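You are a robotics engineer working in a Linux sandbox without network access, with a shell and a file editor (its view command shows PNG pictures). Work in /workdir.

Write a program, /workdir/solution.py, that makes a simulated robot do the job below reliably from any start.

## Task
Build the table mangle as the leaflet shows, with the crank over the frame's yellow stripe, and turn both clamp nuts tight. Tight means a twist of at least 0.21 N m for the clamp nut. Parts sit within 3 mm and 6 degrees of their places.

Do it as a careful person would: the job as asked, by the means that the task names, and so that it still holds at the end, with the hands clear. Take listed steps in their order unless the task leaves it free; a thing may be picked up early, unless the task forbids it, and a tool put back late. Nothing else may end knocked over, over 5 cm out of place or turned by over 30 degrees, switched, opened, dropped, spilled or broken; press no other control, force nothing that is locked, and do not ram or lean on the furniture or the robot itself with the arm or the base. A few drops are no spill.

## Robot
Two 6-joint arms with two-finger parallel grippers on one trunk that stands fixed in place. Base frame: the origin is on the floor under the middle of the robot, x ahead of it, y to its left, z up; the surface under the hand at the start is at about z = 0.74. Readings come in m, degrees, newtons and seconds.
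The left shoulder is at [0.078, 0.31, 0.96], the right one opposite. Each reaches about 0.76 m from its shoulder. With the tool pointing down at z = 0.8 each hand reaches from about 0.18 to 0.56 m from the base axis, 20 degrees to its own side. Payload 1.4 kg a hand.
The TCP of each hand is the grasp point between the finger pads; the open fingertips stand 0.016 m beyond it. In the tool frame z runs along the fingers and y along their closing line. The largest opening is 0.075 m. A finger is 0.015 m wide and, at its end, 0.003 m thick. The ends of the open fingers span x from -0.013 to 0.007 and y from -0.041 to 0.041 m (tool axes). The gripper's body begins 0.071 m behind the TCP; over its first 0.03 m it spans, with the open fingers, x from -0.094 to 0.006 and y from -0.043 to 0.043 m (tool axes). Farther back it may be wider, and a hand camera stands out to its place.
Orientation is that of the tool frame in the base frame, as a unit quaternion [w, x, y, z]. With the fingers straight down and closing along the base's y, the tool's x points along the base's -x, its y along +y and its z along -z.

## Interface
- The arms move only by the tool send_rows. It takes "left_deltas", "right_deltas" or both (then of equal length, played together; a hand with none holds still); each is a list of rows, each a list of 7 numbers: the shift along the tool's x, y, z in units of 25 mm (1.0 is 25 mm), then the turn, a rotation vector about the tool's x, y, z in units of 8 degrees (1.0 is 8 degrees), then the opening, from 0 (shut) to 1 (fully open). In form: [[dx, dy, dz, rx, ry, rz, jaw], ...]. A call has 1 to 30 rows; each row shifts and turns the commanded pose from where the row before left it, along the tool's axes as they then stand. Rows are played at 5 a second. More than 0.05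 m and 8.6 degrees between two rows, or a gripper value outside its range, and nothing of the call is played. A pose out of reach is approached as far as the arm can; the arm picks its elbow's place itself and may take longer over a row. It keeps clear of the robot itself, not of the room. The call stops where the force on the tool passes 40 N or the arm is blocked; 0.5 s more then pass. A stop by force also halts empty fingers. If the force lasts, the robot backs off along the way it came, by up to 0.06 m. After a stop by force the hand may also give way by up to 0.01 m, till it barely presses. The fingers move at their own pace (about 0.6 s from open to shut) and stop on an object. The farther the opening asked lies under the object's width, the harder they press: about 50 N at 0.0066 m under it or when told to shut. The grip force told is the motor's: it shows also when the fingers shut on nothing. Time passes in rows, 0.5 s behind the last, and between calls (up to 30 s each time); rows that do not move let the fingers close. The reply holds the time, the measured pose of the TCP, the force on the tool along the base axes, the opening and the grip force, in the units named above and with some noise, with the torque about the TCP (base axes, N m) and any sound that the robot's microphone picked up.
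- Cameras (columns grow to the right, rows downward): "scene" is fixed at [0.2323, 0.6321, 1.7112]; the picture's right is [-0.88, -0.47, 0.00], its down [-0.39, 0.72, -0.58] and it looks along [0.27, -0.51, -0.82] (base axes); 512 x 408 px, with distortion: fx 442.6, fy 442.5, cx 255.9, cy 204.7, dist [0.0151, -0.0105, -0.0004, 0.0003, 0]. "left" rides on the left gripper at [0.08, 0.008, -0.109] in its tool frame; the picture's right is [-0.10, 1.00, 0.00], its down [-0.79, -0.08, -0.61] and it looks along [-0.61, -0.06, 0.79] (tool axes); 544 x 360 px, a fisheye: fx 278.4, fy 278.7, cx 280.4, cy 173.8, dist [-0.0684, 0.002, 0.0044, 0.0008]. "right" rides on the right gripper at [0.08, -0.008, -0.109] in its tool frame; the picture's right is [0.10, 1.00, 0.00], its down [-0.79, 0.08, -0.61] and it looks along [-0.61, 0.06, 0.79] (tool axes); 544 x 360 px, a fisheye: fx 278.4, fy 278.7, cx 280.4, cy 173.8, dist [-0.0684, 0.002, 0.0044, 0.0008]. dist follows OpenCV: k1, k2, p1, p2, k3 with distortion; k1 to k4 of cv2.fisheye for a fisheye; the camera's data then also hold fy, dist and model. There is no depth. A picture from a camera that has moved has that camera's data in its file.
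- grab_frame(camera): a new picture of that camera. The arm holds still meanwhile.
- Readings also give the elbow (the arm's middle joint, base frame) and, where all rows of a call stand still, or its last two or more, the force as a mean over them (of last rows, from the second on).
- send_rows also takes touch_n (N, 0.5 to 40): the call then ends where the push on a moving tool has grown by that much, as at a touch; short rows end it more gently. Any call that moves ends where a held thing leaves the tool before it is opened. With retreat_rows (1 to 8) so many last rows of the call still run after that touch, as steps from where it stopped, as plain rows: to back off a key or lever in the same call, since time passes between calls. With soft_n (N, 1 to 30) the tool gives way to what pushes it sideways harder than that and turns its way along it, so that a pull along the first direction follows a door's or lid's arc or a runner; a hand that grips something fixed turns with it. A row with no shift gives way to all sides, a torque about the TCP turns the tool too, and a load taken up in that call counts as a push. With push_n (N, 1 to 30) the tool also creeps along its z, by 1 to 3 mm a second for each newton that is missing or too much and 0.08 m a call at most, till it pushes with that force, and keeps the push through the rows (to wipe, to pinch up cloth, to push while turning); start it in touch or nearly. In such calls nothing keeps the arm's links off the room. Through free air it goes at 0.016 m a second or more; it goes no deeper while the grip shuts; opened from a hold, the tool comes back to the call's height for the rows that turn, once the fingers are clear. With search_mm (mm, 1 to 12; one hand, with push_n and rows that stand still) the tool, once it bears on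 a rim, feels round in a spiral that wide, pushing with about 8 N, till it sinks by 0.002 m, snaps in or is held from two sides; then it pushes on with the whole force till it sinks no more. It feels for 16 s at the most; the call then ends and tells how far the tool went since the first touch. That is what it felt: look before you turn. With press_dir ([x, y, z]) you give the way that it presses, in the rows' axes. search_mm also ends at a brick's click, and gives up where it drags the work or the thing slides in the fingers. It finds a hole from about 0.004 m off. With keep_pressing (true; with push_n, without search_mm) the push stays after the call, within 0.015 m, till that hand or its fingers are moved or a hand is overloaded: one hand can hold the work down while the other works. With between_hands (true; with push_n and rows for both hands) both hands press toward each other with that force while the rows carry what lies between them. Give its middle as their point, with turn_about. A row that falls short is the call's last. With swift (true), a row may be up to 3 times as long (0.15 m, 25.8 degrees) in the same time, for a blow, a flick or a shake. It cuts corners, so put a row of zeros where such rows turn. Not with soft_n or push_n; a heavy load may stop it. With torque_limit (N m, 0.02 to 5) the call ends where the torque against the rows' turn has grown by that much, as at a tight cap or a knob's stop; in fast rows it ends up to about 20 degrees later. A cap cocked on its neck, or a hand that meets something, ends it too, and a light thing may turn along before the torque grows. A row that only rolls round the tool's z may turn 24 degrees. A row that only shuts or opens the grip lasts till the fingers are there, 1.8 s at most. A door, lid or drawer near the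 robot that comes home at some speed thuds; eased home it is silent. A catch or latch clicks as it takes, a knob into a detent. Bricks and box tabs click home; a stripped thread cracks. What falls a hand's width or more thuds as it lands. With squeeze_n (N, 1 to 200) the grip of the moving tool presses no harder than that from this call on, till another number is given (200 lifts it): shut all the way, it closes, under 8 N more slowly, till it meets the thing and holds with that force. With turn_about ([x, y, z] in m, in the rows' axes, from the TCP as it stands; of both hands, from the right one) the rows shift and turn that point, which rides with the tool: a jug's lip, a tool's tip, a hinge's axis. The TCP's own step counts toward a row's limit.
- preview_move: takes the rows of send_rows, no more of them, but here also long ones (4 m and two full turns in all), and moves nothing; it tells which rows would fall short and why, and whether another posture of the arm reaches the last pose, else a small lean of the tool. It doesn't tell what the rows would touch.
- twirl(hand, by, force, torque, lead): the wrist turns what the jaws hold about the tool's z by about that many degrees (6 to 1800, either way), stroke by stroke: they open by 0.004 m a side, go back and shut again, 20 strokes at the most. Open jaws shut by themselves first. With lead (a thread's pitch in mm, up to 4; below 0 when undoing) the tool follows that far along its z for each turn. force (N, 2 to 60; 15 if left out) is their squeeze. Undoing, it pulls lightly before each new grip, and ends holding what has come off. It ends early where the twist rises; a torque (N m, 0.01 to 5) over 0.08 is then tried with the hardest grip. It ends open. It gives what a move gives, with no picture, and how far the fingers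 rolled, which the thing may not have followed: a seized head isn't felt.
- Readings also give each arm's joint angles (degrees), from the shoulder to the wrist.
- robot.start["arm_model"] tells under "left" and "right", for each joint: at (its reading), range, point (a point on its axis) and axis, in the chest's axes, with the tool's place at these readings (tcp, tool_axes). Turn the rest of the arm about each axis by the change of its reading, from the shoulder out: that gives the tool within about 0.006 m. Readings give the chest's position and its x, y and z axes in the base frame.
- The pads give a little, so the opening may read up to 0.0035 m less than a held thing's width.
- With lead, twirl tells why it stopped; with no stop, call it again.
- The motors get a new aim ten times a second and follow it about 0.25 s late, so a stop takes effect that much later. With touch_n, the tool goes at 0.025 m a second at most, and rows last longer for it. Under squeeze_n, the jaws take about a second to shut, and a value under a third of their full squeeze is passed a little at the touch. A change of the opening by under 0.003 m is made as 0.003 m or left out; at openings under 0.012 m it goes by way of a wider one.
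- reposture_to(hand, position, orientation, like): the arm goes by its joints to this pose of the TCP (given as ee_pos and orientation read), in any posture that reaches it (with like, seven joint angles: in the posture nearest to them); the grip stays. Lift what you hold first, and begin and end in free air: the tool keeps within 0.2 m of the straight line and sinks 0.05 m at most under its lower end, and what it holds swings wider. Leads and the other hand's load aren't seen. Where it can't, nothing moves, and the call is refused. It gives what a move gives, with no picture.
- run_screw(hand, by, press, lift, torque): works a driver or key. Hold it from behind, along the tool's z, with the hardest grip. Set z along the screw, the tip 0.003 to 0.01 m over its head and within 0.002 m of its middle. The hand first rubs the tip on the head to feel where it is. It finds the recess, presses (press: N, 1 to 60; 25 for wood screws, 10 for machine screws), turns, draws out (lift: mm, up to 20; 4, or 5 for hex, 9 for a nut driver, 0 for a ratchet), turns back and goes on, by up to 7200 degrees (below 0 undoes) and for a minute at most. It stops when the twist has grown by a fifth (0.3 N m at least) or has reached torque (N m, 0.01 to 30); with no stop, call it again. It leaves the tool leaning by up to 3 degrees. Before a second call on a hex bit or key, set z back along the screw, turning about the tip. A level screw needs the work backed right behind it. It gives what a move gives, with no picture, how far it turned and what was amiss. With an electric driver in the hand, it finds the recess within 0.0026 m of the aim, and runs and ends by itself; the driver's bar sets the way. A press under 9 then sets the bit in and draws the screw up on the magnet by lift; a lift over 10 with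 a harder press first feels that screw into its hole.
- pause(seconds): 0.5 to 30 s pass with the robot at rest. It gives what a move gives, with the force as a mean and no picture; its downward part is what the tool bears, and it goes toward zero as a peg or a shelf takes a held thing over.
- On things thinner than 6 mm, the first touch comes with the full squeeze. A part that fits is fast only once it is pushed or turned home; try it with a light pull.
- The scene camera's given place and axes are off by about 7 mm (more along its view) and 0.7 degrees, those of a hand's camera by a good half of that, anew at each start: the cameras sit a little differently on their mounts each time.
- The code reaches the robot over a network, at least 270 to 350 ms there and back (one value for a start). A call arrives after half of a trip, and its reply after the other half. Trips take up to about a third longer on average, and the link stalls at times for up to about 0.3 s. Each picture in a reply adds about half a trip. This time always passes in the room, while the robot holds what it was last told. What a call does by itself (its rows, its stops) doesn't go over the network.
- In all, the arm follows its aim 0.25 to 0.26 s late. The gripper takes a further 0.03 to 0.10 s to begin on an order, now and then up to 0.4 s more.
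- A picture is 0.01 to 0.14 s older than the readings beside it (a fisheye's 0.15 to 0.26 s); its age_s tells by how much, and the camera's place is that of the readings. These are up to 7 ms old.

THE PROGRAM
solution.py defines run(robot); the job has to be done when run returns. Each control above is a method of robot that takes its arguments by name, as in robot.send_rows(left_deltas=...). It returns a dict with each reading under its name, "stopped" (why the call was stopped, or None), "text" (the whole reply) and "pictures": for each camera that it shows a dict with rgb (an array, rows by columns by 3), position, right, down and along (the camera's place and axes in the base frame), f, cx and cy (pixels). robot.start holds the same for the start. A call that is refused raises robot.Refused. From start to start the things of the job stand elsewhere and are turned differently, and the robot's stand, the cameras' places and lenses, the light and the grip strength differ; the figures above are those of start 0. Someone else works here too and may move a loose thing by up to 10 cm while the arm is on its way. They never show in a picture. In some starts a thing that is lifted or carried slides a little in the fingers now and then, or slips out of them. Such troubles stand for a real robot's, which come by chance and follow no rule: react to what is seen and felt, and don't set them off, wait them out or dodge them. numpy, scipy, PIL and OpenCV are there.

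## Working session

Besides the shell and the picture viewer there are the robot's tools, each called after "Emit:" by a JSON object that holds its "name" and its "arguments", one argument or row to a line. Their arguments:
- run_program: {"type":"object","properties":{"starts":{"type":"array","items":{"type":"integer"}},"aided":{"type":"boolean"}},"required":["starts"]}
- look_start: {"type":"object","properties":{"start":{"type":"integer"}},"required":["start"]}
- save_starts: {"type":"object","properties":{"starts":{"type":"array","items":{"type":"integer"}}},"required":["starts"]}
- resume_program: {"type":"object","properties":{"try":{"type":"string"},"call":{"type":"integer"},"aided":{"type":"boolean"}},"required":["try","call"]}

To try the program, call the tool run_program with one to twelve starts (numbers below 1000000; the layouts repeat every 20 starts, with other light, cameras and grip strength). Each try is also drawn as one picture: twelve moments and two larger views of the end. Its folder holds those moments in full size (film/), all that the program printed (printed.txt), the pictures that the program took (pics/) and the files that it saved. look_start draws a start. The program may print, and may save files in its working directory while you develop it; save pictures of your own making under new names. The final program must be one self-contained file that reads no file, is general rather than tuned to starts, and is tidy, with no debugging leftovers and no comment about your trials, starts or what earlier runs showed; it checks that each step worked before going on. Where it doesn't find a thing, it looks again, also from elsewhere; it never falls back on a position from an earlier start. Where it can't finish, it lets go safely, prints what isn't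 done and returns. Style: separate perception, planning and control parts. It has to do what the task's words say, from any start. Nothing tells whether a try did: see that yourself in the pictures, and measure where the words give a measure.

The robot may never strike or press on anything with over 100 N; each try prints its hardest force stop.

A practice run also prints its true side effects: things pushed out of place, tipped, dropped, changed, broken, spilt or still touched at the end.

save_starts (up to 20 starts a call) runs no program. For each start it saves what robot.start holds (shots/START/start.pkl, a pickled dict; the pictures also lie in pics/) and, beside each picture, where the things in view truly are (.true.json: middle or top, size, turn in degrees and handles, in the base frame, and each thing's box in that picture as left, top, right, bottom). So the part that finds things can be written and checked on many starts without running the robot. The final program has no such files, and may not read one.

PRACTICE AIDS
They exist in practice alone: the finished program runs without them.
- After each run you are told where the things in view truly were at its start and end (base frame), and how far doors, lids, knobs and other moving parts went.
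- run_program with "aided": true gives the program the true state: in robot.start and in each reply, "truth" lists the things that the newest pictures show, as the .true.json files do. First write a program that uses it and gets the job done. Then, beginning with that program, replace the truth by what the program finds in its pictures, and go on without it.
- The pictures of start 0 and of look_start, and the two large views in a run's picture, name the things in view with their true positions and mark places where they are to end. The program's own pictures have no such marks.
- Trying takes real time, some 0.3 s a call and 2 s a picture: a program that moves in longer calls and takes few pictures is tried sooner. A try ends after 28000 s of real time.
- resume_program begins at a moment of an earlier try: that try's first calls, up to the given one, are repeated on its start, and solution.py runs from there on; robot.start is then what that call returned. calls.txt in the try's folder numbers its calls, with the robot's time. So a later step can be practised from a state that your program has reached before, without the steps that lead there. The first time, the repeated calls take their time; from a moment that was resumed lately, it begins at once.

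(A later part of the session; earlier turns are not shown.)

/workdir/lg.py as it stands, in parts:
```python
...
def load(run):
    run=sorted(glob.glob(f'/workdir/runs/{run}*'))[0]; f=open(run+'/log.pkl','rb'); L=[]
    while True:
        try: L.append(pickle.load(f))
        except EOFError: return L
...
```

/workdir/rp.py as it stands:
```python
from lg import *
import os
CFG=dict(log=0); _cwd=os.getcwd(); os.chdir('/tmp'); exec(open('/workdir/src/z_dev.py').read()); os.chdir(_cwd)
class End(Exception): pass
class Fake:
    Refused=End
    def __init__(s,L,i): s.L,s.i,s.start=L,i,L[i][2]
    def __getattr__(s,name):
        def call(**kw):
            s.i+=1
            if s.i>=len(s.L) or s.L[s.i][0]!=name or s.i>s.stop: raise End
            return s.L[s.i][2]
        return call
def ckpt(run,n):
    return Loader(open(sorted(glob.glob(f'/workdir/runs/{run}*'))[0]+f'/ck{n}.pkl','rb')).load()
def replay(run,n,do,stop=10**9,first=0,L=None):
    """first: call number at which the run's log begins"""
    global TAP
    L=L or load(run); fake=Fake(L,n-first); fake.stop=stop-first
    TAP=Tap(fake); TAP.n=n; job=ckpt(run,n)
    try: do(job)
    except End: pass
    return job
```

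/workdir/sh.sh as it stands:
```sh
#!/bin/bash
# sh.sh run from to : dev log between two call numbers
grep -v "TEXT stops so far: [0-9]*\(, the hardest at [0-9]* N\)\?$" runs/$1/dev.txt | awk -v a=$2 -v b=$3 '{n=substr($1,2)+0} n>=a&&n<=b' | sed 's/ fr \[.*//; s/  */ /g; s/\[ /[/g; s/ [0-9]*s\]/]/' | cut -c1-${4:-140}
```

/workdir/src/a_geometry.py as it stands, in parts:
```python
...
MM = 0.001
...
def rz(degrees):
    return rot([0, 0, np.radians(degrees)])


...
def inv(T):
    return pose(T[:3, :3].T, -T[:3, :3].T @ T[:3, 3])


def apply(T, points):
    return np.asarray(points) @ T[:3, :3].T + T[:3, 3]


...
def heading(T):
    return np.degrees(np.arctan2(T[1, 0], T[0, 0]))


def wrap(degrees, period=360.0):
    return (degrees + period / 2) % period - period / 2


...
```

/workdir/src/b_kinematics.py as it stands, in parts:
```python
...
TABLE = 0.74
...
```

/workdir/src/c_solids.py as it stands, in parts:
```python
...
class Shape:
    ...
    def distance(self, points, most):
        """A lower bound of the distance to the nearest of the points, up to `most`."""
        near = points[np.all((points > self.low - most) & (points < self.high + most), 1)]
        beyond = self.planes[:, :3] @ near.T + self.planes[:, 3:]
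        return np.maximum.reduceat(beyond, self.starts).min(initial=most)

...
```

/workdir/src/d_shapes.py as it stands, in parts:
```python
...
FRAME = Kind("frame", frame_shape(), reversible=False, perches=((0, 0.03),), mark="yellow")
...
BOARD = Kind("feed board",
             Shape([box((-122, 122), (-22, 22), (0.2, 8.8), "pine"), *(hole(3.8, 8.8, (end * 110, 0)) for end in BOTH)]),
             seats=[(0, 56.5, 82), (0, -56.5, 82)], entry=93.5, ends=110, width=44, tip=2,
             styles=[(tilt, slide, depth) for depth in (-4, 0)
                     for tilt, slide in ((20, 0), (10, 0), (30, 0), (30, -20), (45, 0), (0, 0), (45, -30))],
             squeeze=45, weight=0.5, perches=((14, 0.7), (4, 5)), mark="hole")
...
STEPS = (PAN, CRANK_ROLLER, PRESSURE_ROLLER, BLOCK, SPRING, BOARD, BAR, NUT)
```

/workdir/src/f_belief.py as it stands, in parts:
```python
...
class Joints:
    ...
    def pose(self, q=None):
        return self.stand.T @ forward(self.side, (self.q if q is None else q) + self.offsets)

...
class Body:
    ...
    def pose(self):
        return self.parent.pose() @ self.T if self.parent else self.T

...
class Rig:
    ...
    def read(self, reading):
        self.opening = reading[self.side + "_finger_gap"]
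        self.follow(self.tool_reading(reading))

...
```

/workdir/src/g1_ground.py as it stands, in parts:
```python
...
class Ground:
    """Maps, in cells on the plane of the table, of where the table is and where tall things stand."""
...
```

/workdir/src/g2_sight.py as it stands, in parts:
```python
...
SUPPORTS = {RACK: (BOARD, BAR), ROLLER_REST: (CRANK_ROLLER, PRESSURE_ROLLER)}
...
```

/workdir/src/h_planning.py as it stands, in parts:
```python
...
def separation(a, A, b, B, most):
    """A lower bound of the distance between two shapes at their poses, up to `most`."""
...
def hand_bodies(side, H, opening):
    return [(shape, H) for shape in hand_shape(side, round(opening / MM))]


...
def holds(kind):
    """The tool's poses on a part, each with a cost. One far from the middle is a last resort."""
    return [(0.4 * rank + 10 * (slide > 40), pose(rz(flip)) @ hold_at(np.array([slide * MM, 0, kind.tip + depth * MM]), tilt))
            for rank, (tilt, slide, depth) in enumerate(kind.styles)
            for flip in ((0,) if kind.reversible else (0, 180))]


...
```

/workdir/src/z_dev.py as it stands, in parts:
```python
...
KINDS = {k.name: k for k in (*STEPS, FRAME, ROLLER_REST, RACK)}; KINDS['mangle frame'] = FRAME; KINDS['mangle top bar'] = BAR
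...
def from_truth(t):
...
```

```bash
cd /workdir; ./sh.sh 039_start35 375 416 150; echo; ./sh.sh 039_start38 395 440 120 | grep -v "spot" | head -50
```

```text
[375] spot r rubber spring True sc 0.58 n 77 su 4.3 mo [3.8 0.5 -0.2 0.1 -0.1 0.1] / sc 0.59 n 78 su 0.7 err [2.1 1.3 0.6]
[377] jaws right 16.8 F 9.0
[379] spot r frame True sc 0.60 n 378 su 4.5 mo [-1.5 0.5 2.3 -0.6 -0.1 -0.1] / sc 0.58 n 369 su 4.0 mo [-3.5 1.8 3.1 -0.5 -0.2 -0. ] err [1. 0.1 -0. 
[379] spot r rubber spring True sc 0.56 n 72 su 1.4 err [3.2 1.8 -0.6]
[379] insert right right (30, 0, 0) cost 0.8
[383] spot r rubber spring True sc 0.41 n 64 su 0.3 / sc 0.44 n 59 su 2.4 err [0.4 -0.4 3.7]
[384] align 1 calls, miss [-0.1 -0. 1.2] [-0.1 -0. 1.2]
[385] spot r rubber spring True sc 0.37 n 68 su 0.4 / sc 0.52 n 69 su 1.9 mo [0. 0.9 -2.7 -11.5 3.9 0. ] err [3.5 0.7 0. ]
[386] rest [-0.3 0.2 -7.3]
[387] rest [0.2 0.3 -0.7]
[388] home [0.5 -0. -0.6]
[389] spot r rubber spring True sc 0.25 n 49 su 0.7 / sc 0.50 n 41 su 2.1 mo [0.8 -0.7 1.9 -13.7 -5.4 -0. ] err [4.5 0.7 2.2]
[389] offset [1.5 2.8] ends [-1.4 -0.6 2.8] [-1.4 -0.6 2.8]
[389] let_go right frame
[391] jaws right 22.8 F 0.0
[393] spot r frame True sc 0.59 n 220 su 3.1 mo [-0.2 -1.4 1.4 -0.1 -0. -0.1] err [1. 0.1 0. ]
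[393] spot r rubber spring True sc 0.34 n 49 su 1.5 / sc 0.49 n 54 su 2.2 mo [-0.4 -0.8 -1. -8.2 6.1 -0. ] err [3.7 0.2 1.9]
[393] offset [1.5 2.8] ends [-1.5 -0.3 2.8] [-1.5 -0.3 2.8]
[393] spot r rubber spring True sc 0.34 n 49 su 1.5 / sc 0.49 n 54 su 2.2 mo [-0.4 -0.8 -1. -8.2 6.1 -0. ] err [3.7 0.2 1.9]
[393] DONE rubber spring (array([-110.3, 0.3, 159. ]), 17, 1) (array([111.1, -1.4, 159. ]), -19, 3)
[393] ===== fit_part feed board
[393] offset [452.5 -68.6] ends [-425.4 154.4 -68.6] [-318.1 -34.5 -68.6]
[393] take feed board right (45, 0, 0) cost 8.2
[395] spot r feed board True sc 0.62 n 174 su 1.6 err [0.3 -0.9 0.5]
[397] jaws right 43.0 F 43.7
[399] spot r feed board True sc 0.61 n 120 su 1.3 err [1. 0.7 1. ]
[399] insert right right (45, 0, 0) cost 8.2
[404] spot r feed board True sc 0.53 n 163 su 2.7 / sc 0.48 n 165 su 0.2 err [1.1 -0.8 -0.3]
[406] align 2 calls, miss [1.5 -0.3 2.7] [2. -0.2 2.9]
[407] spot r feed board True sc 0.57 n 159 su 1.3 err [1.5 -0.8 -0.1]
[409] align 2 calls, miss [0.7 -1.4 2.2] [1.3 -1.3 2. ]
[410] spot r feed board True sc 0.53 n 164 su 0.5 / sc 0.54 n 165 su 0.0 err [0.8 -0.6 0. ]
[411] rest [-0.8 -2.4 -4. ] [-1. -2.4 -7.3]
[412] rest [0.8 0.6 3.6] [0.4 0.5 5. ]
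[413] home [0.5 0.7 3.4] [0.4 0.7 5.6]
[414] spot r feed board True sc 0.53 n 166 su 2.9 / sc 0.53 n 167 su 0.1 err [0.1 0.4 -0.7]
[414] offset [0.4 6. ] ends [-0.3 -0.3 6. ] [-0.3 0.1 5.3]
[415] turn_to left feed board

[395] home [1.1 0.4 5.7] [0.8 0.4 4.6]
[396] offset [1.4 4.9] ends [0.6 1.3 4.9] [0.6 0.6 4.3]
[397] turn_to left feed board
[402] align 2 calls, miss [1.9 -0.3 3.2] [1.1 -0.3 2.7]
[405] rest [-0.4 0.1 -6.7] [-0. 0.1 -5.9]
[406] rest [0.9 0.6 3.9] [0.9 0.6 3.3]
[407] home [0.6 1.2 4.6] [0.9 1.2 2.4]
[409] offset [0.4 4.6] ends [0.1 0.2 4.6] [0.1 0.4 3. ]
[410] turn_to left feed board
[415] align 2 calls, miss [-1.5 0.5 1.8] [-0.8 0.5 2.4]
[418] align 1 calls, miss [-0.4 -0. -2.2] [-1.1 -0. -1.8]
[421] rest [0.3 -0.2 -7.7] [0.7 -0.2 -7. ]
[422] rest [1.3 -0.1 3.2] [1. -0. 2.8]
[423] home [0.6 0.6 3.8] [0.4 0.6 2.1]
[425] offset [0.9 3.1] ends [0.4 0.8 3.1] [0.4 0.3 2.8]
[426] turn_to left feed board
[431] align 2 calls, miss [0.2 0.8 -0.4] [0.9 0.8 -0.7]
[434] rest [0.5 -0.3 -5.2] [0.5 -0.3 -4.6]
[435] rest [1.5 0.2 3.9] [1.4 0.2 3.4]
[436] home [1.1 1.4 3.9] [0.9 1.4 1.8]
[438] offset [0.8 4.1] ends [-0.2 0.8 4.1] [-0.2 0.2 2.7]
[439] SETBACK a feed board doesn't go in
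[439] put_aside right
[440] set_down right right (30, -20, -4) cost 0.4
```

```bash
cd /workdir; cat m2.py; python m2.py 039_start35 426 427 439 440 452 453
```

```text
exec(open('rp.py').read())
import sys
run=sys.argv[1]; fs=[f for n in sys.argv[2:] for f in sorted(glob.glob(f'runs/{run}/o{n}*.jpg'))]
montage([cv2.imread(f)[...,::-1] for f in fs],min(3,len(fs)),'v/a.png',1.0,labels=[f.split('/')[-1] for f in fs])
```

View /workdir/v/a.png

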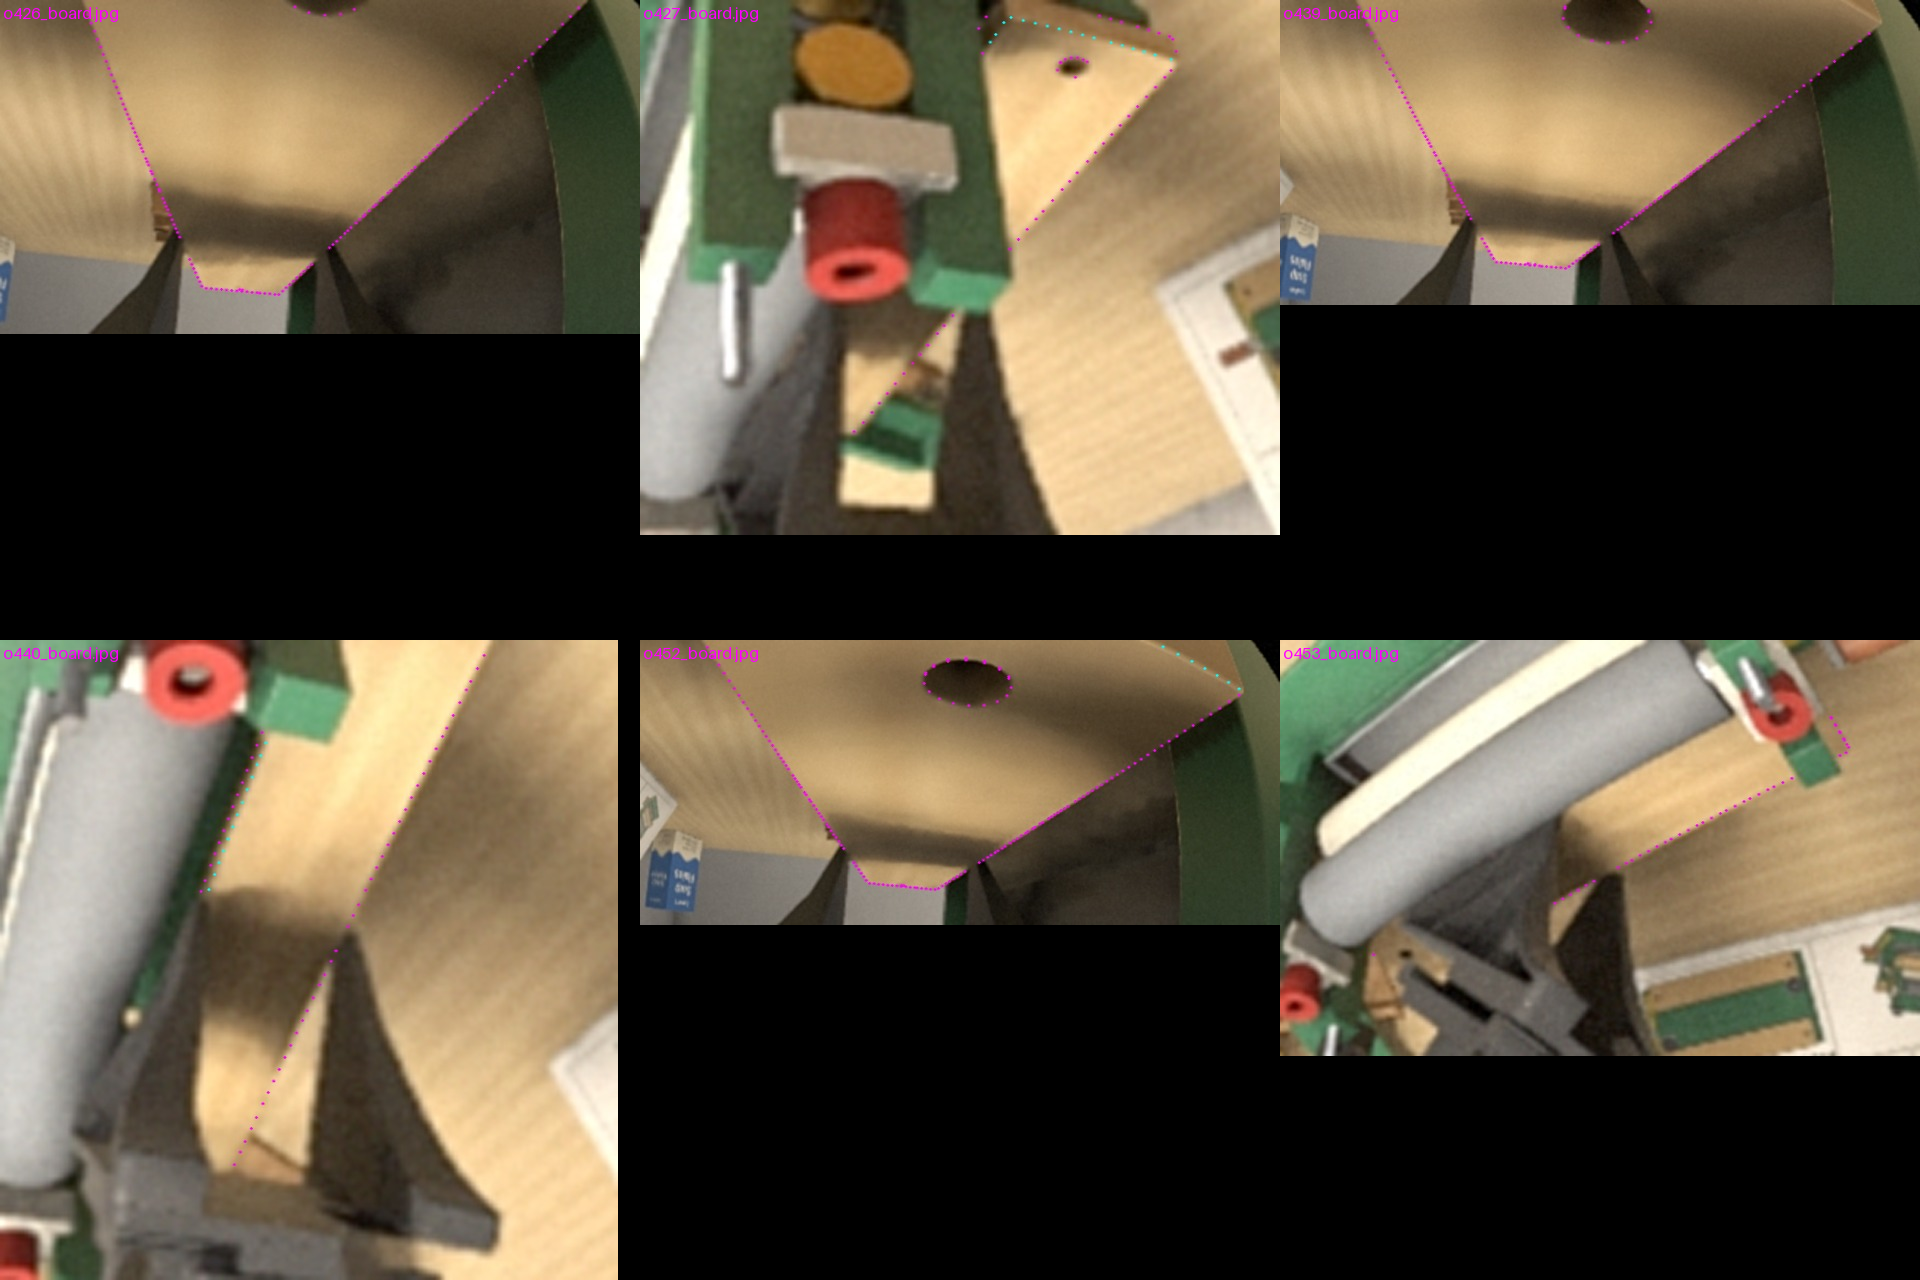

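```bash
cd /workdir; cat t7.py; cat > t8.py <<'E'
exec(open('rp.py').read())
F=pose(rz(90),(0.42,0,TABLE))
g=Ground(np.ones(Ground.CELLS, bool), np.zeros(Ground.CELLS, bool))
before=STEPS[:STEPS.index(BOARD)]
obs=[('frame',FRAME.shape,F)]+[(k.name,k.shape,F@s) for k in before for s in k.seats]
for st,(c,hold) in zip(BOARD.styles,holds(BOARD)):
    H=F@BOARD.seats[0]@hold
    out=[]
    for op in (44,):
        for bi,(sh,T) in enumerate(hand_bodies('right',H,op*MM)):
            for n,s,P in obs:
                d=separation(sh,T,s,P,0.01)
                if d<0.004:
                    p=apply(inv(P)@T,sh.probes); i=np.argmin([s.distance(q[None],0.01) for q in p[::7]])
                    out.append(f'{bi}:{n} {d*1e3:.1f} at {sh.probes[::7][i]*1e3}')
    print(st,out)
E
python t8.py; grep -h "insert.*" runs/03[4-9]_*/dev.txt | wc -l; for r in runs/03[2-9]_*; do awk -v r=$r '/fit_part/{b=($0~/feed board/)} b&&/ insert /{printf "\n%s %s %s%s%s", r,$4,$6,$7,$8} b&&/ offset /&&p{printf " %s",$0~/offset \[ *[0-9.]+ +-?[0-9.]+ *\]/?substr($0,index($0,"offset")+7,12):""; p=0} / home /{p=1}' $r/dev.txt; done | sed 's/runs\///' | sort -k3,3 | awk '{$1=substr($1,1,3) substr($1,10); print}' | cut -c1-100
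```

```text
exec(open('rp.py').read())
import sys
TAP=None
job=ckpt(sys.argv[1],int(sys.argv[2])); part=job.loose()[0]; kind=part.kind; F=job.frame.pose(); print(kind.name,part.pose()[:3,3]*1e3,heading(part.pose()),'seat',part.seat[:3,3],F[:2,3]*1e3,heading(F))
seat=seat_site(kind,F,part.seat,job.seat_room(kind,F)); src=Site(kind,part.pose(),job.room(part))
for site,name in((src,'src'),(seat,'seat')):
  print(name)
  for rig in job.arms:
    out=[]
    for k,(c,hold) in enumerate(holds(part.kind)):
        for _,turn in variants(part.kind):
            H=site.T@turn@hold; q=rig.joints_for(H); st=strain(rig,[shift(z=site.rise)@H,H])
            if st<1e9:
                hands,cams=zip(*(hand_bodies(rig.side,shift(z=h)@H,part.kind.width+site.play) for h in (0,site.rise)))
                out.append(f'{part.kind.styles[k]} s{st:.1f} '.replace(', ',',')+'/'.join(f'{site.room.clearance(m,.05)*1e3:.0f}' for m in(hands,cams,link_bodies(rig,q)[1:])))
    print(' ',rig.side,'; '.join(out))
(20, 0, -4) ['0:pressure roller -1.7 at [  4.4 -35.8 -23.2]']
(10, 0, -4) ['0:pressure roller -1.1 at [  4.4 -35.8 -23.2]']
(30, 0, -4) ['0:pressure roller -3.0 at [  6.2 -45.  -50.7]']
(30, -20, -4) ['0:pressure roller -3.0 at [  6.2 -45.  -50.7]']
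(45, 0, -4) ['0:pressure roller -6.9 at [  6.2 -45.  -50.7]']
(0, 0, -4) ['0:pressure roller -1.0 at [-46.1 -38.  -29.7]']
(45, -30, -4) ['0:frame -3.3 at [  0.  -47.  -86.8]', '0:pressure roller -6.9 at [  6.2 -45.  -50.7]', '0:bearing block 3.4 at [  6.2 -47.  -70. ]', '0:rubber spring 1.0 at [ -2.2 -47.  -98. ]']
(20, 0, 0) ['0:pressure roller -0.3 at [  4.4 -35.8 -23.2]']
(10, 0, 0) ['0:pressure roller 0.3 at [  4.4 -35.8 -23.2]']
(30, 0, 0) ['0:pressure roller -1.5 at [  4.4 -35.8 -23.2]']
(30, -20, 0) ['0:pressure roller -1.5 at [  4.4 -35.8 -23.2]']
(45, 0, 0) ['0:pressure roller -4.9 at [  6.2 -45.  -50.7]']
(0, 0, 0) ['0:pressure roller 0.3 at [-46.1 -38.  -29.7]']
(45, -30, 0) ['0:frame -2.2 at [  0.  -47.  -86.8]', '0:pressure roller -4.9 at [  6.2 -45.  -50.7]', '0:rubber spring 1.1 at [ -2.2 -47.  -98. ]']
191

03210 right
0323 right
0323 right
0323 right
0323 right
0323 right
0323 right
0328 right
0328 right
0328 right
0328 right
0328 right
0328 right
0328 right
0320 right [ 1.1 -0.6]
0320 right [ 1.7 -0.1]
0324 right [ 0.3 -0.1]
0329 right [ 0.9 -0.1]
03210 right [0.8 0.4] en
0324 right [0.9 0.6] en
0329 right [3.1 0.9] en
03210 right [3.4 1.9] en
03936 right (10,0,-4) [1.5 0.2] en
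03413 right (20,0,-4) [ 0.4 -0.2]
03415 right (20,0,-4) [ 0.6 -0.1]
03417 right (20,0,-4) [ 0.7 -0.6]
03417 right (20,0,-4) [1.2 2.5] en
0342 right (20,0,-4) [0.8 2.9] en
0347 right (20,0,-4) [ 0.7 -0.8]
0347 right (20,0,-4) [1. 0.9] en
03515 right (20,0,-4) [ 0.8 -0.1]
03521 right (20,0,-4) [ 1. -0.7]
03523 right (20,0,-4) [0.9 0.2] en
03529 right (20,0,-4) [ 0.3 -0.5]
03529 right (20,0,-4) [ 1.1 -0.3]
03531 right (20,0,-4) [ 1. -0.4]
03531 right (20,0,-4) [0.6 1.5] en [503.4 -67.7
03932 right (20,0,-4) [ 0.5 -0.3]
03932 right (20,0,-4) [1.3 3.9] en [0.8 4.1] en [1.5 4.7] en [0.1 3.8] en
03934 right (20,0,-4) [ 0.6 -0.1]
03934 right (20,0,-4) [1.3 1.3] en [452.5 -68.6
03936 right (20,0,-4) [0.6 0.6] en [527.5 -67.7
03938 right (20,0,-4) [ 1.1 -0. ]
03943 right (20,0,-4) [1.6 0.1] en
03948 right (20,0,-4) [ 0.6 -0.6]
03948 right (20,0,-4) [0.3 1.1] en
03413 right (30,-20,-4) [0.9 3.2] en [0.8 4.6] en [1.2 4.7] en [1.2 6.5] en
03515 right (30,-20,-4) [1.1 4.9] en [0.2 3.2] en [0.2 4.8] en [1. 0.1] en
03938 right (30,-20,-4) [1.4 4.9] en [0.4 4.6] en [0.9 3.1] en [0.8 4.1] en
03943 right (30,-20,-4) [1.7 3.1] en [0.9 2.1] en [407.8 -68.1
03413 right (30,-20,0) [ 1.4 -0.1]
03932 right (30,-20,0) [0.3 0.5] en [475.8 -68.1
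03938 right (30,-20,0) [1.5 0.6] en [530.6 -68.7 [484.4 -67.5
03415 right (30,0,-4) [1. 0.9] en
0342 right (30,0,-4) [3.5 7.4] en [1.6 0.1] en
03521 right (30,0,-4) [0.7 3.5] en [2.1 4.2] en [1.7 3.9] en
03521 right (30,0,0) [0. 0.1] en
03935 right (45,0,0) [0.4 6. ] en [0.8 7.4] en [ 0.8 10. ] [ 0.9 10.3] [484.9 -68.6
03938 right (45,0,0) [0.8 8. ] en [0.6 8. ] en
```

```bash
cd /workdir; python m2.py 039_start35 458 463 465; ./sh.sh 039_start35 475 600 260 | grep -v "spot l frame\|spot r frame" | head -20; cat src/f_belief.py
```

```text
[491] stock feed 0.94/0.49,0.49 0,-0
[491] ===== fit_part feed board
[491] offset [523.7 -83.1] ends [-482.6 203.3 -83.1] [-466.3 120.3 -83.2]
[491] SETBACK no way to bring a feed board
[491] ===== fit_part feed board
[491] offset [523.7 -83.1] ends [-482.6 203.3 -83.1] [-466.3 120.3 -83.2]
[491] SETBACK no way to bring a feed board
[491] ===== fit_part feed board
[491] offset [523.7 -83.1] ends [-482.6 203.3 -83.1] [-466.3 120.3 -83.2]
[491] SETBACK no way to bring a feed board
[491] ===== fit_part feed board
[491] offset [523.7 -83.1] ends [-482.6 203.3 -83.1] [-466.3 120.3 -83.2]
[491] SETBACK no way to bring a feed board
[491] ===== fit_part feed board
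[491] offset [523.7 -83.1] ends [-482.6 203.3 -83.1] [-466.3 120.3 -83.2]
[491] SETBACK no way to bring a feed board
[492] NOTE fitted 7 tight 0
[492] end, cpu 113
# ======================================================================================
# Perception: one Kalman filter over the arms' errors and the poses of all things
# ======================================================================================

class Belief:
    """The joint covariance of its members, each of which has six unknowns."""

    SIZE = 6 * 28

    def __init__(self):
        self.cov = np.zeros((self.SIZE, self.SIZE))
        self.members = []

    def enrol(self, member, cov):
        at = slice(6 * len(self.members), 6 * len(self.members) + 6)
        self.members.append(member)
        self.cov[at, at] = cov
        return at

    @contextlib.contextmanager
    def on_trial(self):
        """What is learnt within is forgotten again."""
        cov, states = self.cov.copy(), [dict(vars(member)) for member in self.members]
        yield
        self.cov = cov
        for member, state in zip(self.members, states):
            vars(member).update(state)

    def rewrite(self, at, J, noise):
        """The unknowns `at` become J times all unknowns, plus noise."""
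        rows = J @ self.cov
        self.cov[at], self.cov[:, at] = rows, rows.T
        self.cov[at, at] = rows @ J.T + noise

    def learn(self, camera, thing, fit):
        """Takes in a fit of the thing in a picture of that camera."""
        damp = np.linalg.inv(np.eye(6) + fit.curvature @ spread(0.15, 0.07))
        H, g, total = damp @ fit.curvature, damp @ fit.slope, np.zeros(self.SIZE)
        for _ in range(3):
            T, J = thing.seen_from(camera)
            gain = self.cov @ J.T @ np.linalg.inv(np.eye(6) + H @ J @ self.cov @ J.T)
            step = gain @ (g - H @ (unscrew(inv(fit.T) @ T) - J @ total)) - total
            total += step
            for member in self.members:
                member.nudge(step[member.at])
        self.cov -= gain @ H @ J @ self.cov
        self.cov = (self.cov + self.cov.T) / 2


class Joints:
    """An arm's joint readings q, and the offsets by which the true angles differ from them."""

    def __init__(self, belief, side):
        self.side, self.q, self.offsets = side, JOINT_REST.copy(), np.zeros(6)
        self.at = belief.enrol(self, np.diag(np.radians([1.2, 0.8, 0.9, 4, 2, 3]) ** 2))
        self.stand = Body(belief, None, np.eye(4), np.zeros((6, 6)))
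        # Over the middle of the work the readings are right in place, though not in turn.
        middle = pose(DOWN, (0.4, 0.3 * SIDES[side], 0.95))
        J, A = np.zeros((6, Belief.SIZE)), adjoint(pose(None, middle[:3, 3]))
        J[:3, self.at] = -joint_twists(side, inverse(side, middle), middle[:3, 3])[:3]
        belief.rewrite(self.stand.at, J, A @ spread(np.array([5, 3, 3]), np.array([0.3, 0.8, 0.1])) @ A.T)

    def nudge(self, x):
        self.offsets = self.offsets + np.degrees(x)

    def pose(self, q=None):
        return self.stand.T @ forward(self.side, (self.q if q is None else q) + self.offsets)

    def sway(self):
        J = self.stand.sway()
        J[:, self.at] = adjoint(self.stand.T) @ joint_twists(self.side, self.q + self.offsets)
        return J


class Body:
    """Something with an uncertain pose T on its parent (None for the robot's base)."""

    def __init__(self, belief, parent, T, cov):
        self.belief, self.parent, self.T = belief, parent, T
        self.at = belief.enrol(self, cov)

    def nudge(self, x):
        self.T = self.T @ screw(x)

    def pose(self):
        return self.parent.pose() @ self.T if self.parent else self.T

    def sway(self):
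        """How the body moves in the base frame with each unknown."""
        J = self.parent.sway() if self.parent else np.zeros((6, Belief.SIZE))
        J[:, self.at] = adjoint(self.pose())
        return J

    def seen_from(self, other):
        """The pose in the other's frame, and how it moves (in own axes) with each unknown."""
        T = self.pose()
        if other is None:
            return T, adjoint(inv(T)) @ self.sway()
        return inv(other.pose()) @ T, adjoint(inv(T)) @ (self.sway() - other.sway())

    def doubt(self, other):
        J = self.seen_from(other)[1]
        return J @ self.belief.cov @ J.T

    def put(self, parent, T, cov):
        """Forgets what was known: the body is at about T on this parent."""
        self.parent, self.T = parent, T
        self.belief.rewrite(self.at, np.zeros((6, Belief.SIZE)), cov)

    def hand_over(self, parent, noise, keep=np.eye(6)):
        """The body stays where it is but rides on a new parent; `keep` picks what is still known."""
        self.T, J = self.seen_from(parent)
        self.parent = parent
        self.belief.rewrite(self.at, keep @ J, noise)

    def loosen(self, noise):
        self.belief.cov[self.at, self.at] += noise


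class Rig:
    """Where one hand and its camera truly are, given the arm's readings."""

    PLAY = spread(1.0, 0.2)

    def __init__(self, belief, side, reading):
        self.side = side
        self.joints = Joints(belief, side)
        self.hand = Body(belief, self.joints, np.eye(4), self.PLAY)
        self.mount = inv(self.tool_reading(reading)) @ Picture(reading["pictures"][side]).T
        self.camera = Body(belief, self.hand, self.mount, spread(np.array([2.5, 2.5, 4.5]), 0.3))
        self.read(reading)

    def tool_reading(self, reading):
        w, *xyz = reading[self.side + "_orientation"]
        return pose(Rotation.from_quat([*xyz, w]).as_matrix(), reading[self.side + "_ee_pos"])

    def read(self, reading):
        self.opening = reading[self.side + "_finger_gap"]
        self.follow(self.tool_reading(reading))

    def follow(self, T):
        """Takes the tool's pose as read. The play of the links changes as the arm moves."""
        distance, angle = gap(forward(self.side, self.joints.q), T)
        q = inverse(self.side, T)
        self.joints.q = self.joints.q if q is None else q
        if distance > 0.5 * MM or angle > 0.3:
            keep = math.exp(-(distance + 2 * MM * angle + 3 * MM) / 0.2)
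            J = np.zeros((6, Belief.SIZE))
            J[:, self.hand.at] = keep * np.eye(6)
            self.hand.T = screw(keep * unscrew(self.hand.T))
            self.hand.belief.rewrite(self.hand.at, J, (1 - keep ** 2) * self.PLAY)

    def tool_at(self, q):
        return self.joints.pose(q) @ self.hand.T

    def joints_for(self, T):
        """The readings at which the tool truly is at T, or None."""
        q = inverse(self.side, inv(self.joints.stand.T) @ T @ inv(self.hand.T))
        return None if q is None else q - self.joints.offsets

    @property
    def shape(self):
        return hand_shape(self.side, round(self.opening / MM * 2) / 2)[0]


class Thing(Body):
    """A thing of the job. It rides on the base, on a hand, or on the frame once it is fitted.

    tried: the arms and holds used on it; not_at: poses at which the fingers closed on nothing."""

    def __init__(self, belief, kind):
        super().__init__(belief, None, np.eye(4), np.zeros((6, 6)))
        self.kind, self.seat, self.lost, self.tight = kind, None, True, False
        self.tried, self.not_at, self.fell_from = [], [], None

    @property
    def body(self):
        return self.kind.shape, self.pose()


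def lying(kind, T, millimetres, degrees):
    """The covariance of a thing's pose where it lies on something level."""
    tilt = 0.3 * degrees if kind is BAR else 0.02 if kind is FRAME else 0.3
    cov = spread(np.array([millimetres, millimetres, 0.1 if kind is FRAME else 0.4 if kind.small else 1.5]),
                 np.array([tilt, tilt, degrees]))
    if kind is CRANK_ROLLER:
        cov[3:, 3:] += np.outer(T[:3, 0], T[:3, 0]) * np.radians(degrees) ** 2
    return in_own_axes(kind, T[:3, :3].T, cov)


def somewhere_near(kind, slack):
    """The covariance of the first guess at a pose, with that slack (mm) in its height."""
    along, across, turn = {FRAME: (12, 12, 4), RACK: (12, 12, 3), ROLLER_REST: (12, 12, 3)}.get(
        kind, (4, 4, 8) if kind.small else (7, 4, 2))
    tilt = 0.3 if kind.small else 0.6 * slack
    return in_own_axes(kind, np.eye(3), spread(np.array([along, across, slack]),
                                               np.array([8 if kind is CRANK_ROLLER else tilt, tilt, turn])))


def in_own_axes(kind, R, cov):
    """Turns a covariance by R, and leaves out a turn that doesn't show."""
    A = adjoint(pose(R))
    if kind.spin is not None and kind is not CRANK_ROLLER:
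        A[3 + kind.spin] = 0
    return A @ cov @ A.T
```

View /workdir/v/a.png

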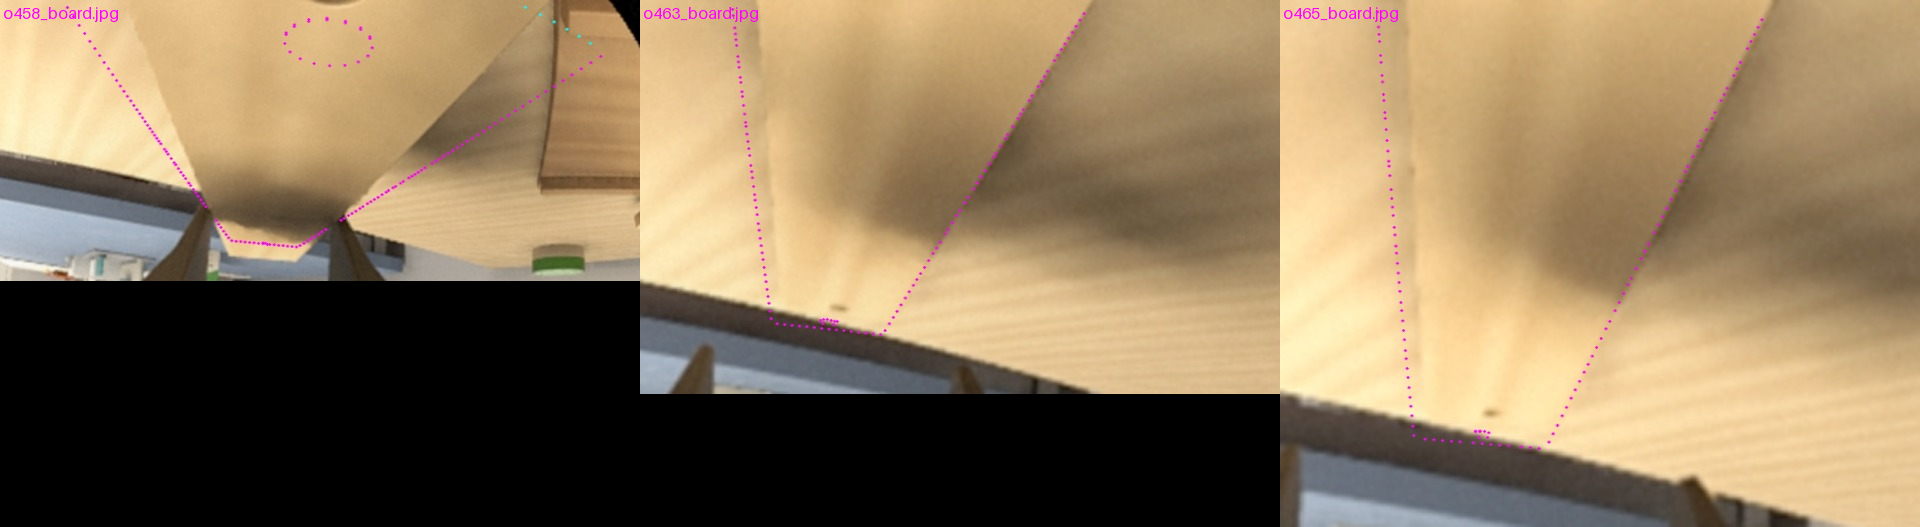

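```bash
cd /workdir; cat src/g1_ground.py
```

```text
# ======================================================================================
# Perception: the table as the pictures of a survey show it from above
# ======================================================================================

class Ground:
    """Maps, in cells on the plane of the table, of where the table is and where tall things stand."""

    CELL, CORNER, CELLS = 0.0025, np.array([0.1, -0.8]), (320, 640)

    def __init__(self, table, tall):
        self.table, self.bare = table, table & ~tall
        self.tall_distance = self.distances(~tall)

    @classmethod
    def places(cls, height):
        x, y = (np.indices(cls.CELLS) + 0.5) * cls.CELL + cls.CORNER[:, None, None]
        return np.dstack([x, y, np.full_like(x, TABLE + height)]).astype("f4")

    @classmethod
    def distances(cls, free):
        return cv2.distanceTransform(free.astype("u1"), cv2.DIST_L2, 5) * cls.CELL

    @classmethod
    def lookup(cls, image, points):
        cells = np.clip(((points[..., :2] - cls.CORNER) / cls.CELL).astype(int), 0, np.array(cls.CELLS) - 1)
        return image[cells[..., 0], cells[..., 1]]

    @classmethod
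    def relief(cls, bodies):
        """How high the bodies reach over each cell, or 0."""
        heights = np.zeros(cls.CELLS, "f4")
        solids = [apply(T, solid.points) for shape, T in bodies for solid in shape.solids]
        for points in sorted(solids, key=lambda points: points[:, 2].max()):
            cells = (points[:, :2] - cls.CORNER) / cls.CELL
            cv2.fillConvexPoly(heights, cv2.convexHull(cells[:, ::-1].astype("i4")), points[:, 2].max())
        return heights

    @classmethod
    def footprint(cls, bodies):
        return cls.relief(bodies) > 0

    def spare(self, bodies):
        """How far each cell is from the bodies and from the end of the bare table."""
        return self.distances(self.bare & ~self.footprint(bodies))

    def from_tall(self, points):
        return self.lookup(self.tall_distance, points[points[:, 2] < TABLE + 0.3]).min(initial=1.0)


def edge_field(image, floor):
    """The direction of edges as a doubled angle, so that their sign doesn't count."""
    dx, dy = (np.atleast_3d(cv2.Sobel(image, -1, d, 1 - d)) / 8 for d in (1, 0))
    field = np.dstack([np.sum(dx * dx - dy * dy, 2), np.sum(2 * dx * dy, 2)])
    return field / (np.sum(dx * dx + dy * dy, 2) + floor ** 2)[..., None]


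def likeness(contrast, paint):
    """How much (0 to 1) a contrast with the table looks like that of a paint."""
    expected = PAINT_TONES[paint] - PAINT_TONES[PAINT["table"]]
    along, size = np.maximum(contrast @ unit(expected), 0), np.sum(contrast ** 2, -1)
    if paint in (PAINT["pine"], PAINT["table"]):
        return np.clip(1 + contrast[..., 0] / 0.15, 0, 1.3)
    if paint == PAINT["hole"]:
        return np.clip(-contrast[..., 0] / 0.4, -0.2, 2)
    return (along ** 2 / (size + (0.2 * np.linalg.norm(expected) + 0.02) ** 2)) ** 3


class View:
    """A picture of a survey: how it differs from bare wood, and which of it is of use."""

    COARSE = 4

    def __init__(self, picture):
        self.picture = picture
        pixels = (np.dstack(np.meshgrid(*(np.arange(n // self.COARSE) for n in picture.size))) + 0.5) * self.COARSE
        self.rays, self.inside = picture.rays(pixels), picture.inside(pixels)
        self.cover(picture.own)
        coarse = cv2.resize(picture.tone, self.inside.shape[::-1], interpolation=cv2.INTER_AREA)
        weight = self.clear * woodenness(coarse)
        self.hue = np.percentile(coarse[weight >= weight.max() / 2], 60, axis=0)[1:]
        for _ in range(3):
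            sums = cv2.GaussianBlur(np.dstack([coarse * weight[..., None], weight]), (0, 0), 9)
            wood = (sums[..., :3] + 1e-4 * np.median(coarse, (0, 1))) / (sums[..., 3:] + 1e-4)
            weight = self.clear * woodenness(coarse) * np.exp(-np.sum((coarse - wood) ** 2, 2) / 0.15 ** 2)
        self.contrast = picture.tone - cv2.resize(wood, picture.size)

    def cover(self, bodies):
        nearness, self.paints = (a.reshape(self.inside.shape) for a in cast(bodies, self.rays.reshape(-1, 3))[:2])
        self.nearness = nearness.astype("f4")
        self.clear = cv2.erode((self.inside & (nearness == 0)).astype("f4"), np.ones((3, 3)))

    def novelty(self, paint):
        """How much more each coarse pixel looks like the paint than like what is known to be there."""
        contrast = cv2.resize(self.contrast, self.inside.shape[::-1], interpolation=cv2.INTER_AREA)
        known = sum(likeness(contrast, other) * (self.paints == other) for other in np.unique(self.paints))
        return (likeness(contrast, paint) - known).astype("f4")

    def agreement(self, kind, T, others):
        """How much the telling paint of a kind, at T in the camera, stands out there; 0 if it is hidden."""
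        ratings = [0.0]
        for solid in (solid for solid in kind.shape.solids if solid.paint == kind.mark):
            middle = solid.points.mean(0)
            inner, outer = (solid.points + middle) / 2, solid.points + 5 * MM * unit(solid.points - middle)
            rays = unit(apply(T, np.vstack([inner, outer])))
            nearness, paints, _ = cast([(kind.shape, T)], rays)
            pixels = self.picture.project(rays)
            shows = (nearness >= cast(others, rays)[0]) & self.picture.inside(pixels)
            alike = likeness(self.picture.sample(self.contrast, pixels[None])[0], kind.mark)
            on, off = alike[shows & (paints == kind.mark)], alike[shows & (paints != kind.mark)]
            if len(on) > 1 and len(off) > 1:
                ratings.append(on.mean() - off.mean() - 0.15)
        return sum(ratings) / max(len(ratings) - 1, 1)

    def sample(self, coarse, pixels):
        return self.picture.sample(coarse, pixels / self.COARSE - 0.5)

    def look_up(self, points, by_depth=False):
        """The pixels of points, given by rows and columns, and how well each is seen.

        What is covered spoils the points before it too, unless this goes by depth."""
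        X = apply(inv(self.picture.T).astype("f4"), points)
        pixels, distance = self.picture.project(X), np.linalg.norm(X, axis=-1)
        clear = self.sample(self.nearness, pixels) * (distance - 5 * MM) < 1 if by_depth else self.sample(self.clear, pixels)
        return pixels, self.picture.inside(pixels) * clear * 0.01 / distance ** 4


def woodenness(tone, hue=(0.22, 0.42), tolerance=(0.26, 0.24)):
    """How much (0 to 1) a tone looks like the table's, which strong light may bleach."""
    alike = np.exp(-np.sum(((tone[..., 1:] - hue) / tolerance) ** 4, -1))
    return np.maximum(alike, np.clip((tone[..., 0] - 3.58) / 0.05, 0, 1)).astype("f4")


def from_above(views, height, features):
    """The mean over the views of `features(view, pixels)` at each cell of a level plane."""
    total, weights, places = 0, 0, Ground.places(height)
    for view in views:
        pixels, weight = view.look_up(places)
        total, weights = total + features(view, pixels) * weight[..., None], weights + weight
    return (total / (weights[..., None] + 0.003)).astype("f4")


def richest_run(profile):
    """The stretch over which a profile sums up highest, less a margin."""
    sums = np.r_[0, np.cumsum(profile)]
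    end = np.argmax(sums - np.minimum.accumulate(sums))
    return slice(np.argmin(sums[:end + 1]) + 2, end - 2)


def map_ground(views, known, front):
    """The table is the stretch of wood; what else isn't wood behind the line `front` stands tall."""
    def features(view, pixels):
        wood = woodenness(view.picture.sample(view.picture.tone, pixels), view.hue, (0.2, 0.33 * view.hue[1]))
        return np.dstack([wood, 1 - wood])

    wood, strange = np.moveaxis(from_above(views, 0, features) > 0.45, 2, 0)
    wood, table = wood | Ground.footprint(known), np.zeros(Ground.CELLS, bool)
    table[tuple(richest_run(share / share.max() - 0.4) for share in (wood.mean(1), wood.mean(0)))] = True
    strange &= table & (Ground.places(0)[..., 0] > front) & (Ground.distances(~Ground.footprint(known)) > 0.03)
    tall = cv2.morphologyEx(strange.astype("u1"), cv2.MORPH_OPEN, np.ones((17, 17)))
    tall = cv2.morphologyEx(tall, cv2.MORPH_CLOSE, np.ones((41, 41)))
    for contour in cv2.findContours(tall, cv2.RETR_EXTERNAL, cv2.CHAIN_APPROX_SIMPLE)[0]:
        cv2.fillConvexPoly(tall, cv2.convexHull(contour), 1)
    return Ground(table, (tall > 0) & (Ground.distances(~Ground.footprint(known)) > 0.03))


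def stencils(kind, yaws, paints):
    """For each yaw, weights round the middle of a kind, seen from above, for its paints and its edges."""
    half = int(kind.shape.radius / Ground.CELL) + 6
    size = (2 * half + 1,) * 2
    cells = np.dstack([*(np.indices(size) - half) * Ground.CELL, np.full(size, -3.0)])
    nearness, painted, _ = (a.reshape(*size, -1)[..., 0] for a in kind.shape.cast(3 * UP, cells.reshape(-1, 3) / 3))
    layers = [np.where(nearness > 0, np.minimum(3.01 - 1 / np.maximum(nearness, 0.1), 0.03), 0)]
    for paint, width in zip(paints, (12 * MM, 6 * MM)):
        body = (painted == paint) & (nearness > 0)
        ring = ~body & (Ground.distances(~body) < width)
        layers.append(body / body.sum() - ring / ring.sum())
    for yaw in yaws:
        turned = cv2.warpAffine(np.dstack(layers).astype("f4"), cv2.getRotationMatrix2D((half, half), float(yaw), 1), size)
        edges = edge_field(cv2.GaussianBlur(turned[..., 0], (0, 0), 1.0), 1.5 * MM)
        yield np.dstack([turned[..., 1:], edges / np.sum(edges ** 2)])


def likely_places(views, kind, perch, table, allowed, count):
    """Ratings and poses at which the views show the colour and outline of a kind, the best first."""
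    paints = [kind.paint] + [kind.mark] * (kind is BOARD)

    def features(view, pixels):
        contrast = view.picture.sample(view.contrast, pixels)
        return np.dstack([*(likeness(contrast, paint) for paint in paints), edge_field(contrast, 0.03)])

    maps = from_above(views, perch + (kind.level or min(kind.shape.high[2], 0.012)), features)
    maps *= Ground.distances(table)[..., None] > 8 * MM
    yaws = np.arange(0, 180, 180 if kind.spin == 2 else 15 if kind.small else 2 if kind is BOARD else 4)
    ratings = [sum(cv2.filter2D(maps[..., k], -1, weights[..., k]) for k in range(maps.shape[2]))
               for weights in stencils(kind, yaws, paints)]
    rating, yaw = np.max(ratings, 0) * allowed, yaws[np.argmax(ratings, 0)]
    places, found = Ground.places(perch + kind.level), []
    for _ in range(count):
        cell = np.unravel_index(rating.argmax(), rating.shape)
        T = pose(rz(yaw[cell]), places[cell])
        found.append((rating[cell], T))
        rating[np.all(np.abs(apply(inv(T), places)[..., :2]) < np.maximum(0.2 * kind.shape.high[:2], 0.016), -1)] = 0
    return found


def ways_to_lie(kind, T):
    """The poses that a thing may have at a likely place."""
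    rolls = (74, -74) if kind is CRANK_ROLLER else (0,)
    return [T @ pose(rz(flip) @ rx(roll)) for flip in ((0,) if kind.reversible else (0, 180)) for roll in rolls]


def fallen_poses(views, kind, T, known, count):
    """Poses for a part that fell from T and lies, level or not, on whatever was below."""
    relief, random = np.maximum(Ground.relief(known), TABLE), np.random.default_rng(0)
    body = next(solid for solid in kind.shape.solids if solid.paint == kind.paint).points
    spots = random.uniform(body.min(0), body.max(0), (150, 3))
    novelties, best = [view.novelty(kind.paint) for view in views], np.array([[*T[:2, 3], heading(T), 0, 0]])
    for width in np.outer([1, 0.5, 0.3, 0.2, 0.12, 0.08], [0.04, 0.04, 25, 10, 70 if kind is CRANK_ROLLER else 18]):
        tries = best[random.integers(len(best), size=2000)] + random.normal(size=(2000, 5)) * width
        turns = Rotation.from_euler("ZYX", tries[:, 2:], True).as_matrix()
        places = np.c_[tries[:, :2], np.zeros(len(tries))]
        points = kind.shape.probes @ turns.transpose(0, 2, 1) + places[:, None]
        places[:, 2] = (Ground.lookup(relief, points) - points[..., 2]).max(1)
        points, explained = spots @ turns.transpose(0, 2, 1) + places[:, None], 0
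        for view, novelty in zip(views, novelties):
            pixels, weight = view.look_up(points, by_depth=True)
            spread_out = pixels - pixels.mean(1, keepdims=True)
            area = np.sqrt(np.abs(np.linalg.det(spread_out.transpose(0, 2, 1) @ spread_out)))
            explained = explained + area * np.mean((weight > 0) * view.sample(novelty, pixels), 1)
        order = np.argsort(-explained / np.abs(explained).max() + 2 * places[:, 2])
        best = tries[order[:60]]
    poses = []
    for k in order[:300]:
        T = pose(turns[k], places[k])
        poses += [T] if all(np.any(np.greater(gap(T, other), (0.006, 6))) for other in poses) else []
    return poses[:count]
```

```bash
cd /workdir; ls shots | head -50 | tr '\n' ' '; cat > t9.py <<'E'
exec(open('rp.py').read())
import json
for s in range(20):
    T={}
    for f in glob.glob(f'shots/{s}/pics/*.true.json'):
        d=json.load(open(f)); d=d if isinstance(d,list) else d.get('things',d)
        for t in d: T[t['name'],tuple(np.round(t['centre'],2))]=t
    L=[(*from_truth(t),t) for t in T.values() if t['name'] in KINDS]
    out=f'{s}: '
    for sup in SUPPORTS:
        S=[P for k,P,t in L if k is sup]
        if not S: out+=' no '+sup.name; continue
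        for k,P,t in L:
            if k in SUPPORTS[sup]:
                R=inv(S[0])@P; out+=f' {k.name[:3]}({R[0,3]*1e3:.0f},{R[1,3]*1e3:.0f},{R[2,3]*1e3:.0f};{wrap(heading(R),180):.0f})'
    print(out)
E
python t9.py
```

```text
0 1 10 11 12 13 14 15 16 17 18 19 2 3 4 5 6 7 8 9 0:  top(97,92,12;-7) fee(0,-85,14;0) fee(-0,-10,14;0) cra(0,-35,26;0) pre(-0,35,26;0)
1:  top(1,75,14;0) fee(-1,-85,14;0) fee(-0,-10,14;0) cra(-0,-35,26;0) pre(-0,35,26;0)
2:  top(-61,76,14;3) fee(1,-85,14;0) fee(-0,-10,14;0) cra(-0,-36,26;0) pre(0,35,26;0)
3:  top(82,78,13;6) fee(1,-85,14;0) fee(-0,-10,14;0) cra(-0,-36,26;0) pre(146,237,20;-24)
4:  top(2,130,11;6) fee(0,-85,14;0) fee(-0,-10,14;0) cra(0,-35,26;0) pre(-101,209,20;-9)
5:  top(-89,113,13;-2) fee(-0,-85,14;0) fee(-1,-10,14;0) cra(1,-34,26;0) pre(-0,35,26;0)
6:  top(36,84,14;4) fee(1,-85,14;0) fee(-0,-10,14;0) cra(1,-35,26;0) pre(-0,35,26;0)
7:  top(43,97,14;-8) fee(-1,-85,14;0) fee(0,-10,14;0) cra(0,-34,26;0) pre(-0,35,26;0)
8:  top(55,99,14;5) fee(-0,-85,14;0) fee(-0,-10,14;0) cra(-0,-35,26;0) pre(-0,35,26;0)
9:  top(79,78,14;5) fee(1,-85,14;0) fee(0,-10,14;0) cra(1,-35,26;0) pre(-1,35,26;0)
10:  top(34,107,14;-9) fee(1,-86,14;0) fee(0,-10,14;0) cra(1,-35,26;0) pre(0,35,26;0)
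11:  no ribbed board cra(1,-36,26;0) pre(0,35,26;0)
12:  top(1,75,14;0) fee(-0,-85,14;0) fee(-0,-10,14;0) cra(1,-36,26;0) pre(0,35,26;0)
13:  top(67,71,14;5) fee(-2,-85,14;0) fee(-1,-10,14;0) cra(-0,-35,26;0) pre(-1,35,26;0)
14:  top(1,75,14;0) fee(0,-85,14;0) fee(1,-9,14;0) cra(-0,-34,26;0) pre(-0,35,26;0)
15:  top(60,65,14;3) fee(-0,-84,14;0) fee(-0,-10,14;0) cra(-0,-36,26;0) pre(0,35,26;0)
16:  top(38,105,14;-20) fee(0,-84,14;0) fee(0,-10,14;0) cra(-1,-35,26;0) pre(-1,35,26;0)
17:  top(-30,91,14;0) fee(0,-85,14;0) fee(-0,-10,14;0) cra(-1,-36,26;0) pre(-0,34,26;0)
18:  top(88,70,13;1) fee(0,-85,14;0) fee(0,-10,14;0) cra(1,-36,26;0) pre(0,35,26;0)
19:  top(0,75,14;0) fee(1,-85,14;0) fee(0,-10,14;0) cra(1,-35,26;0) pre(0,35,26;0)
```

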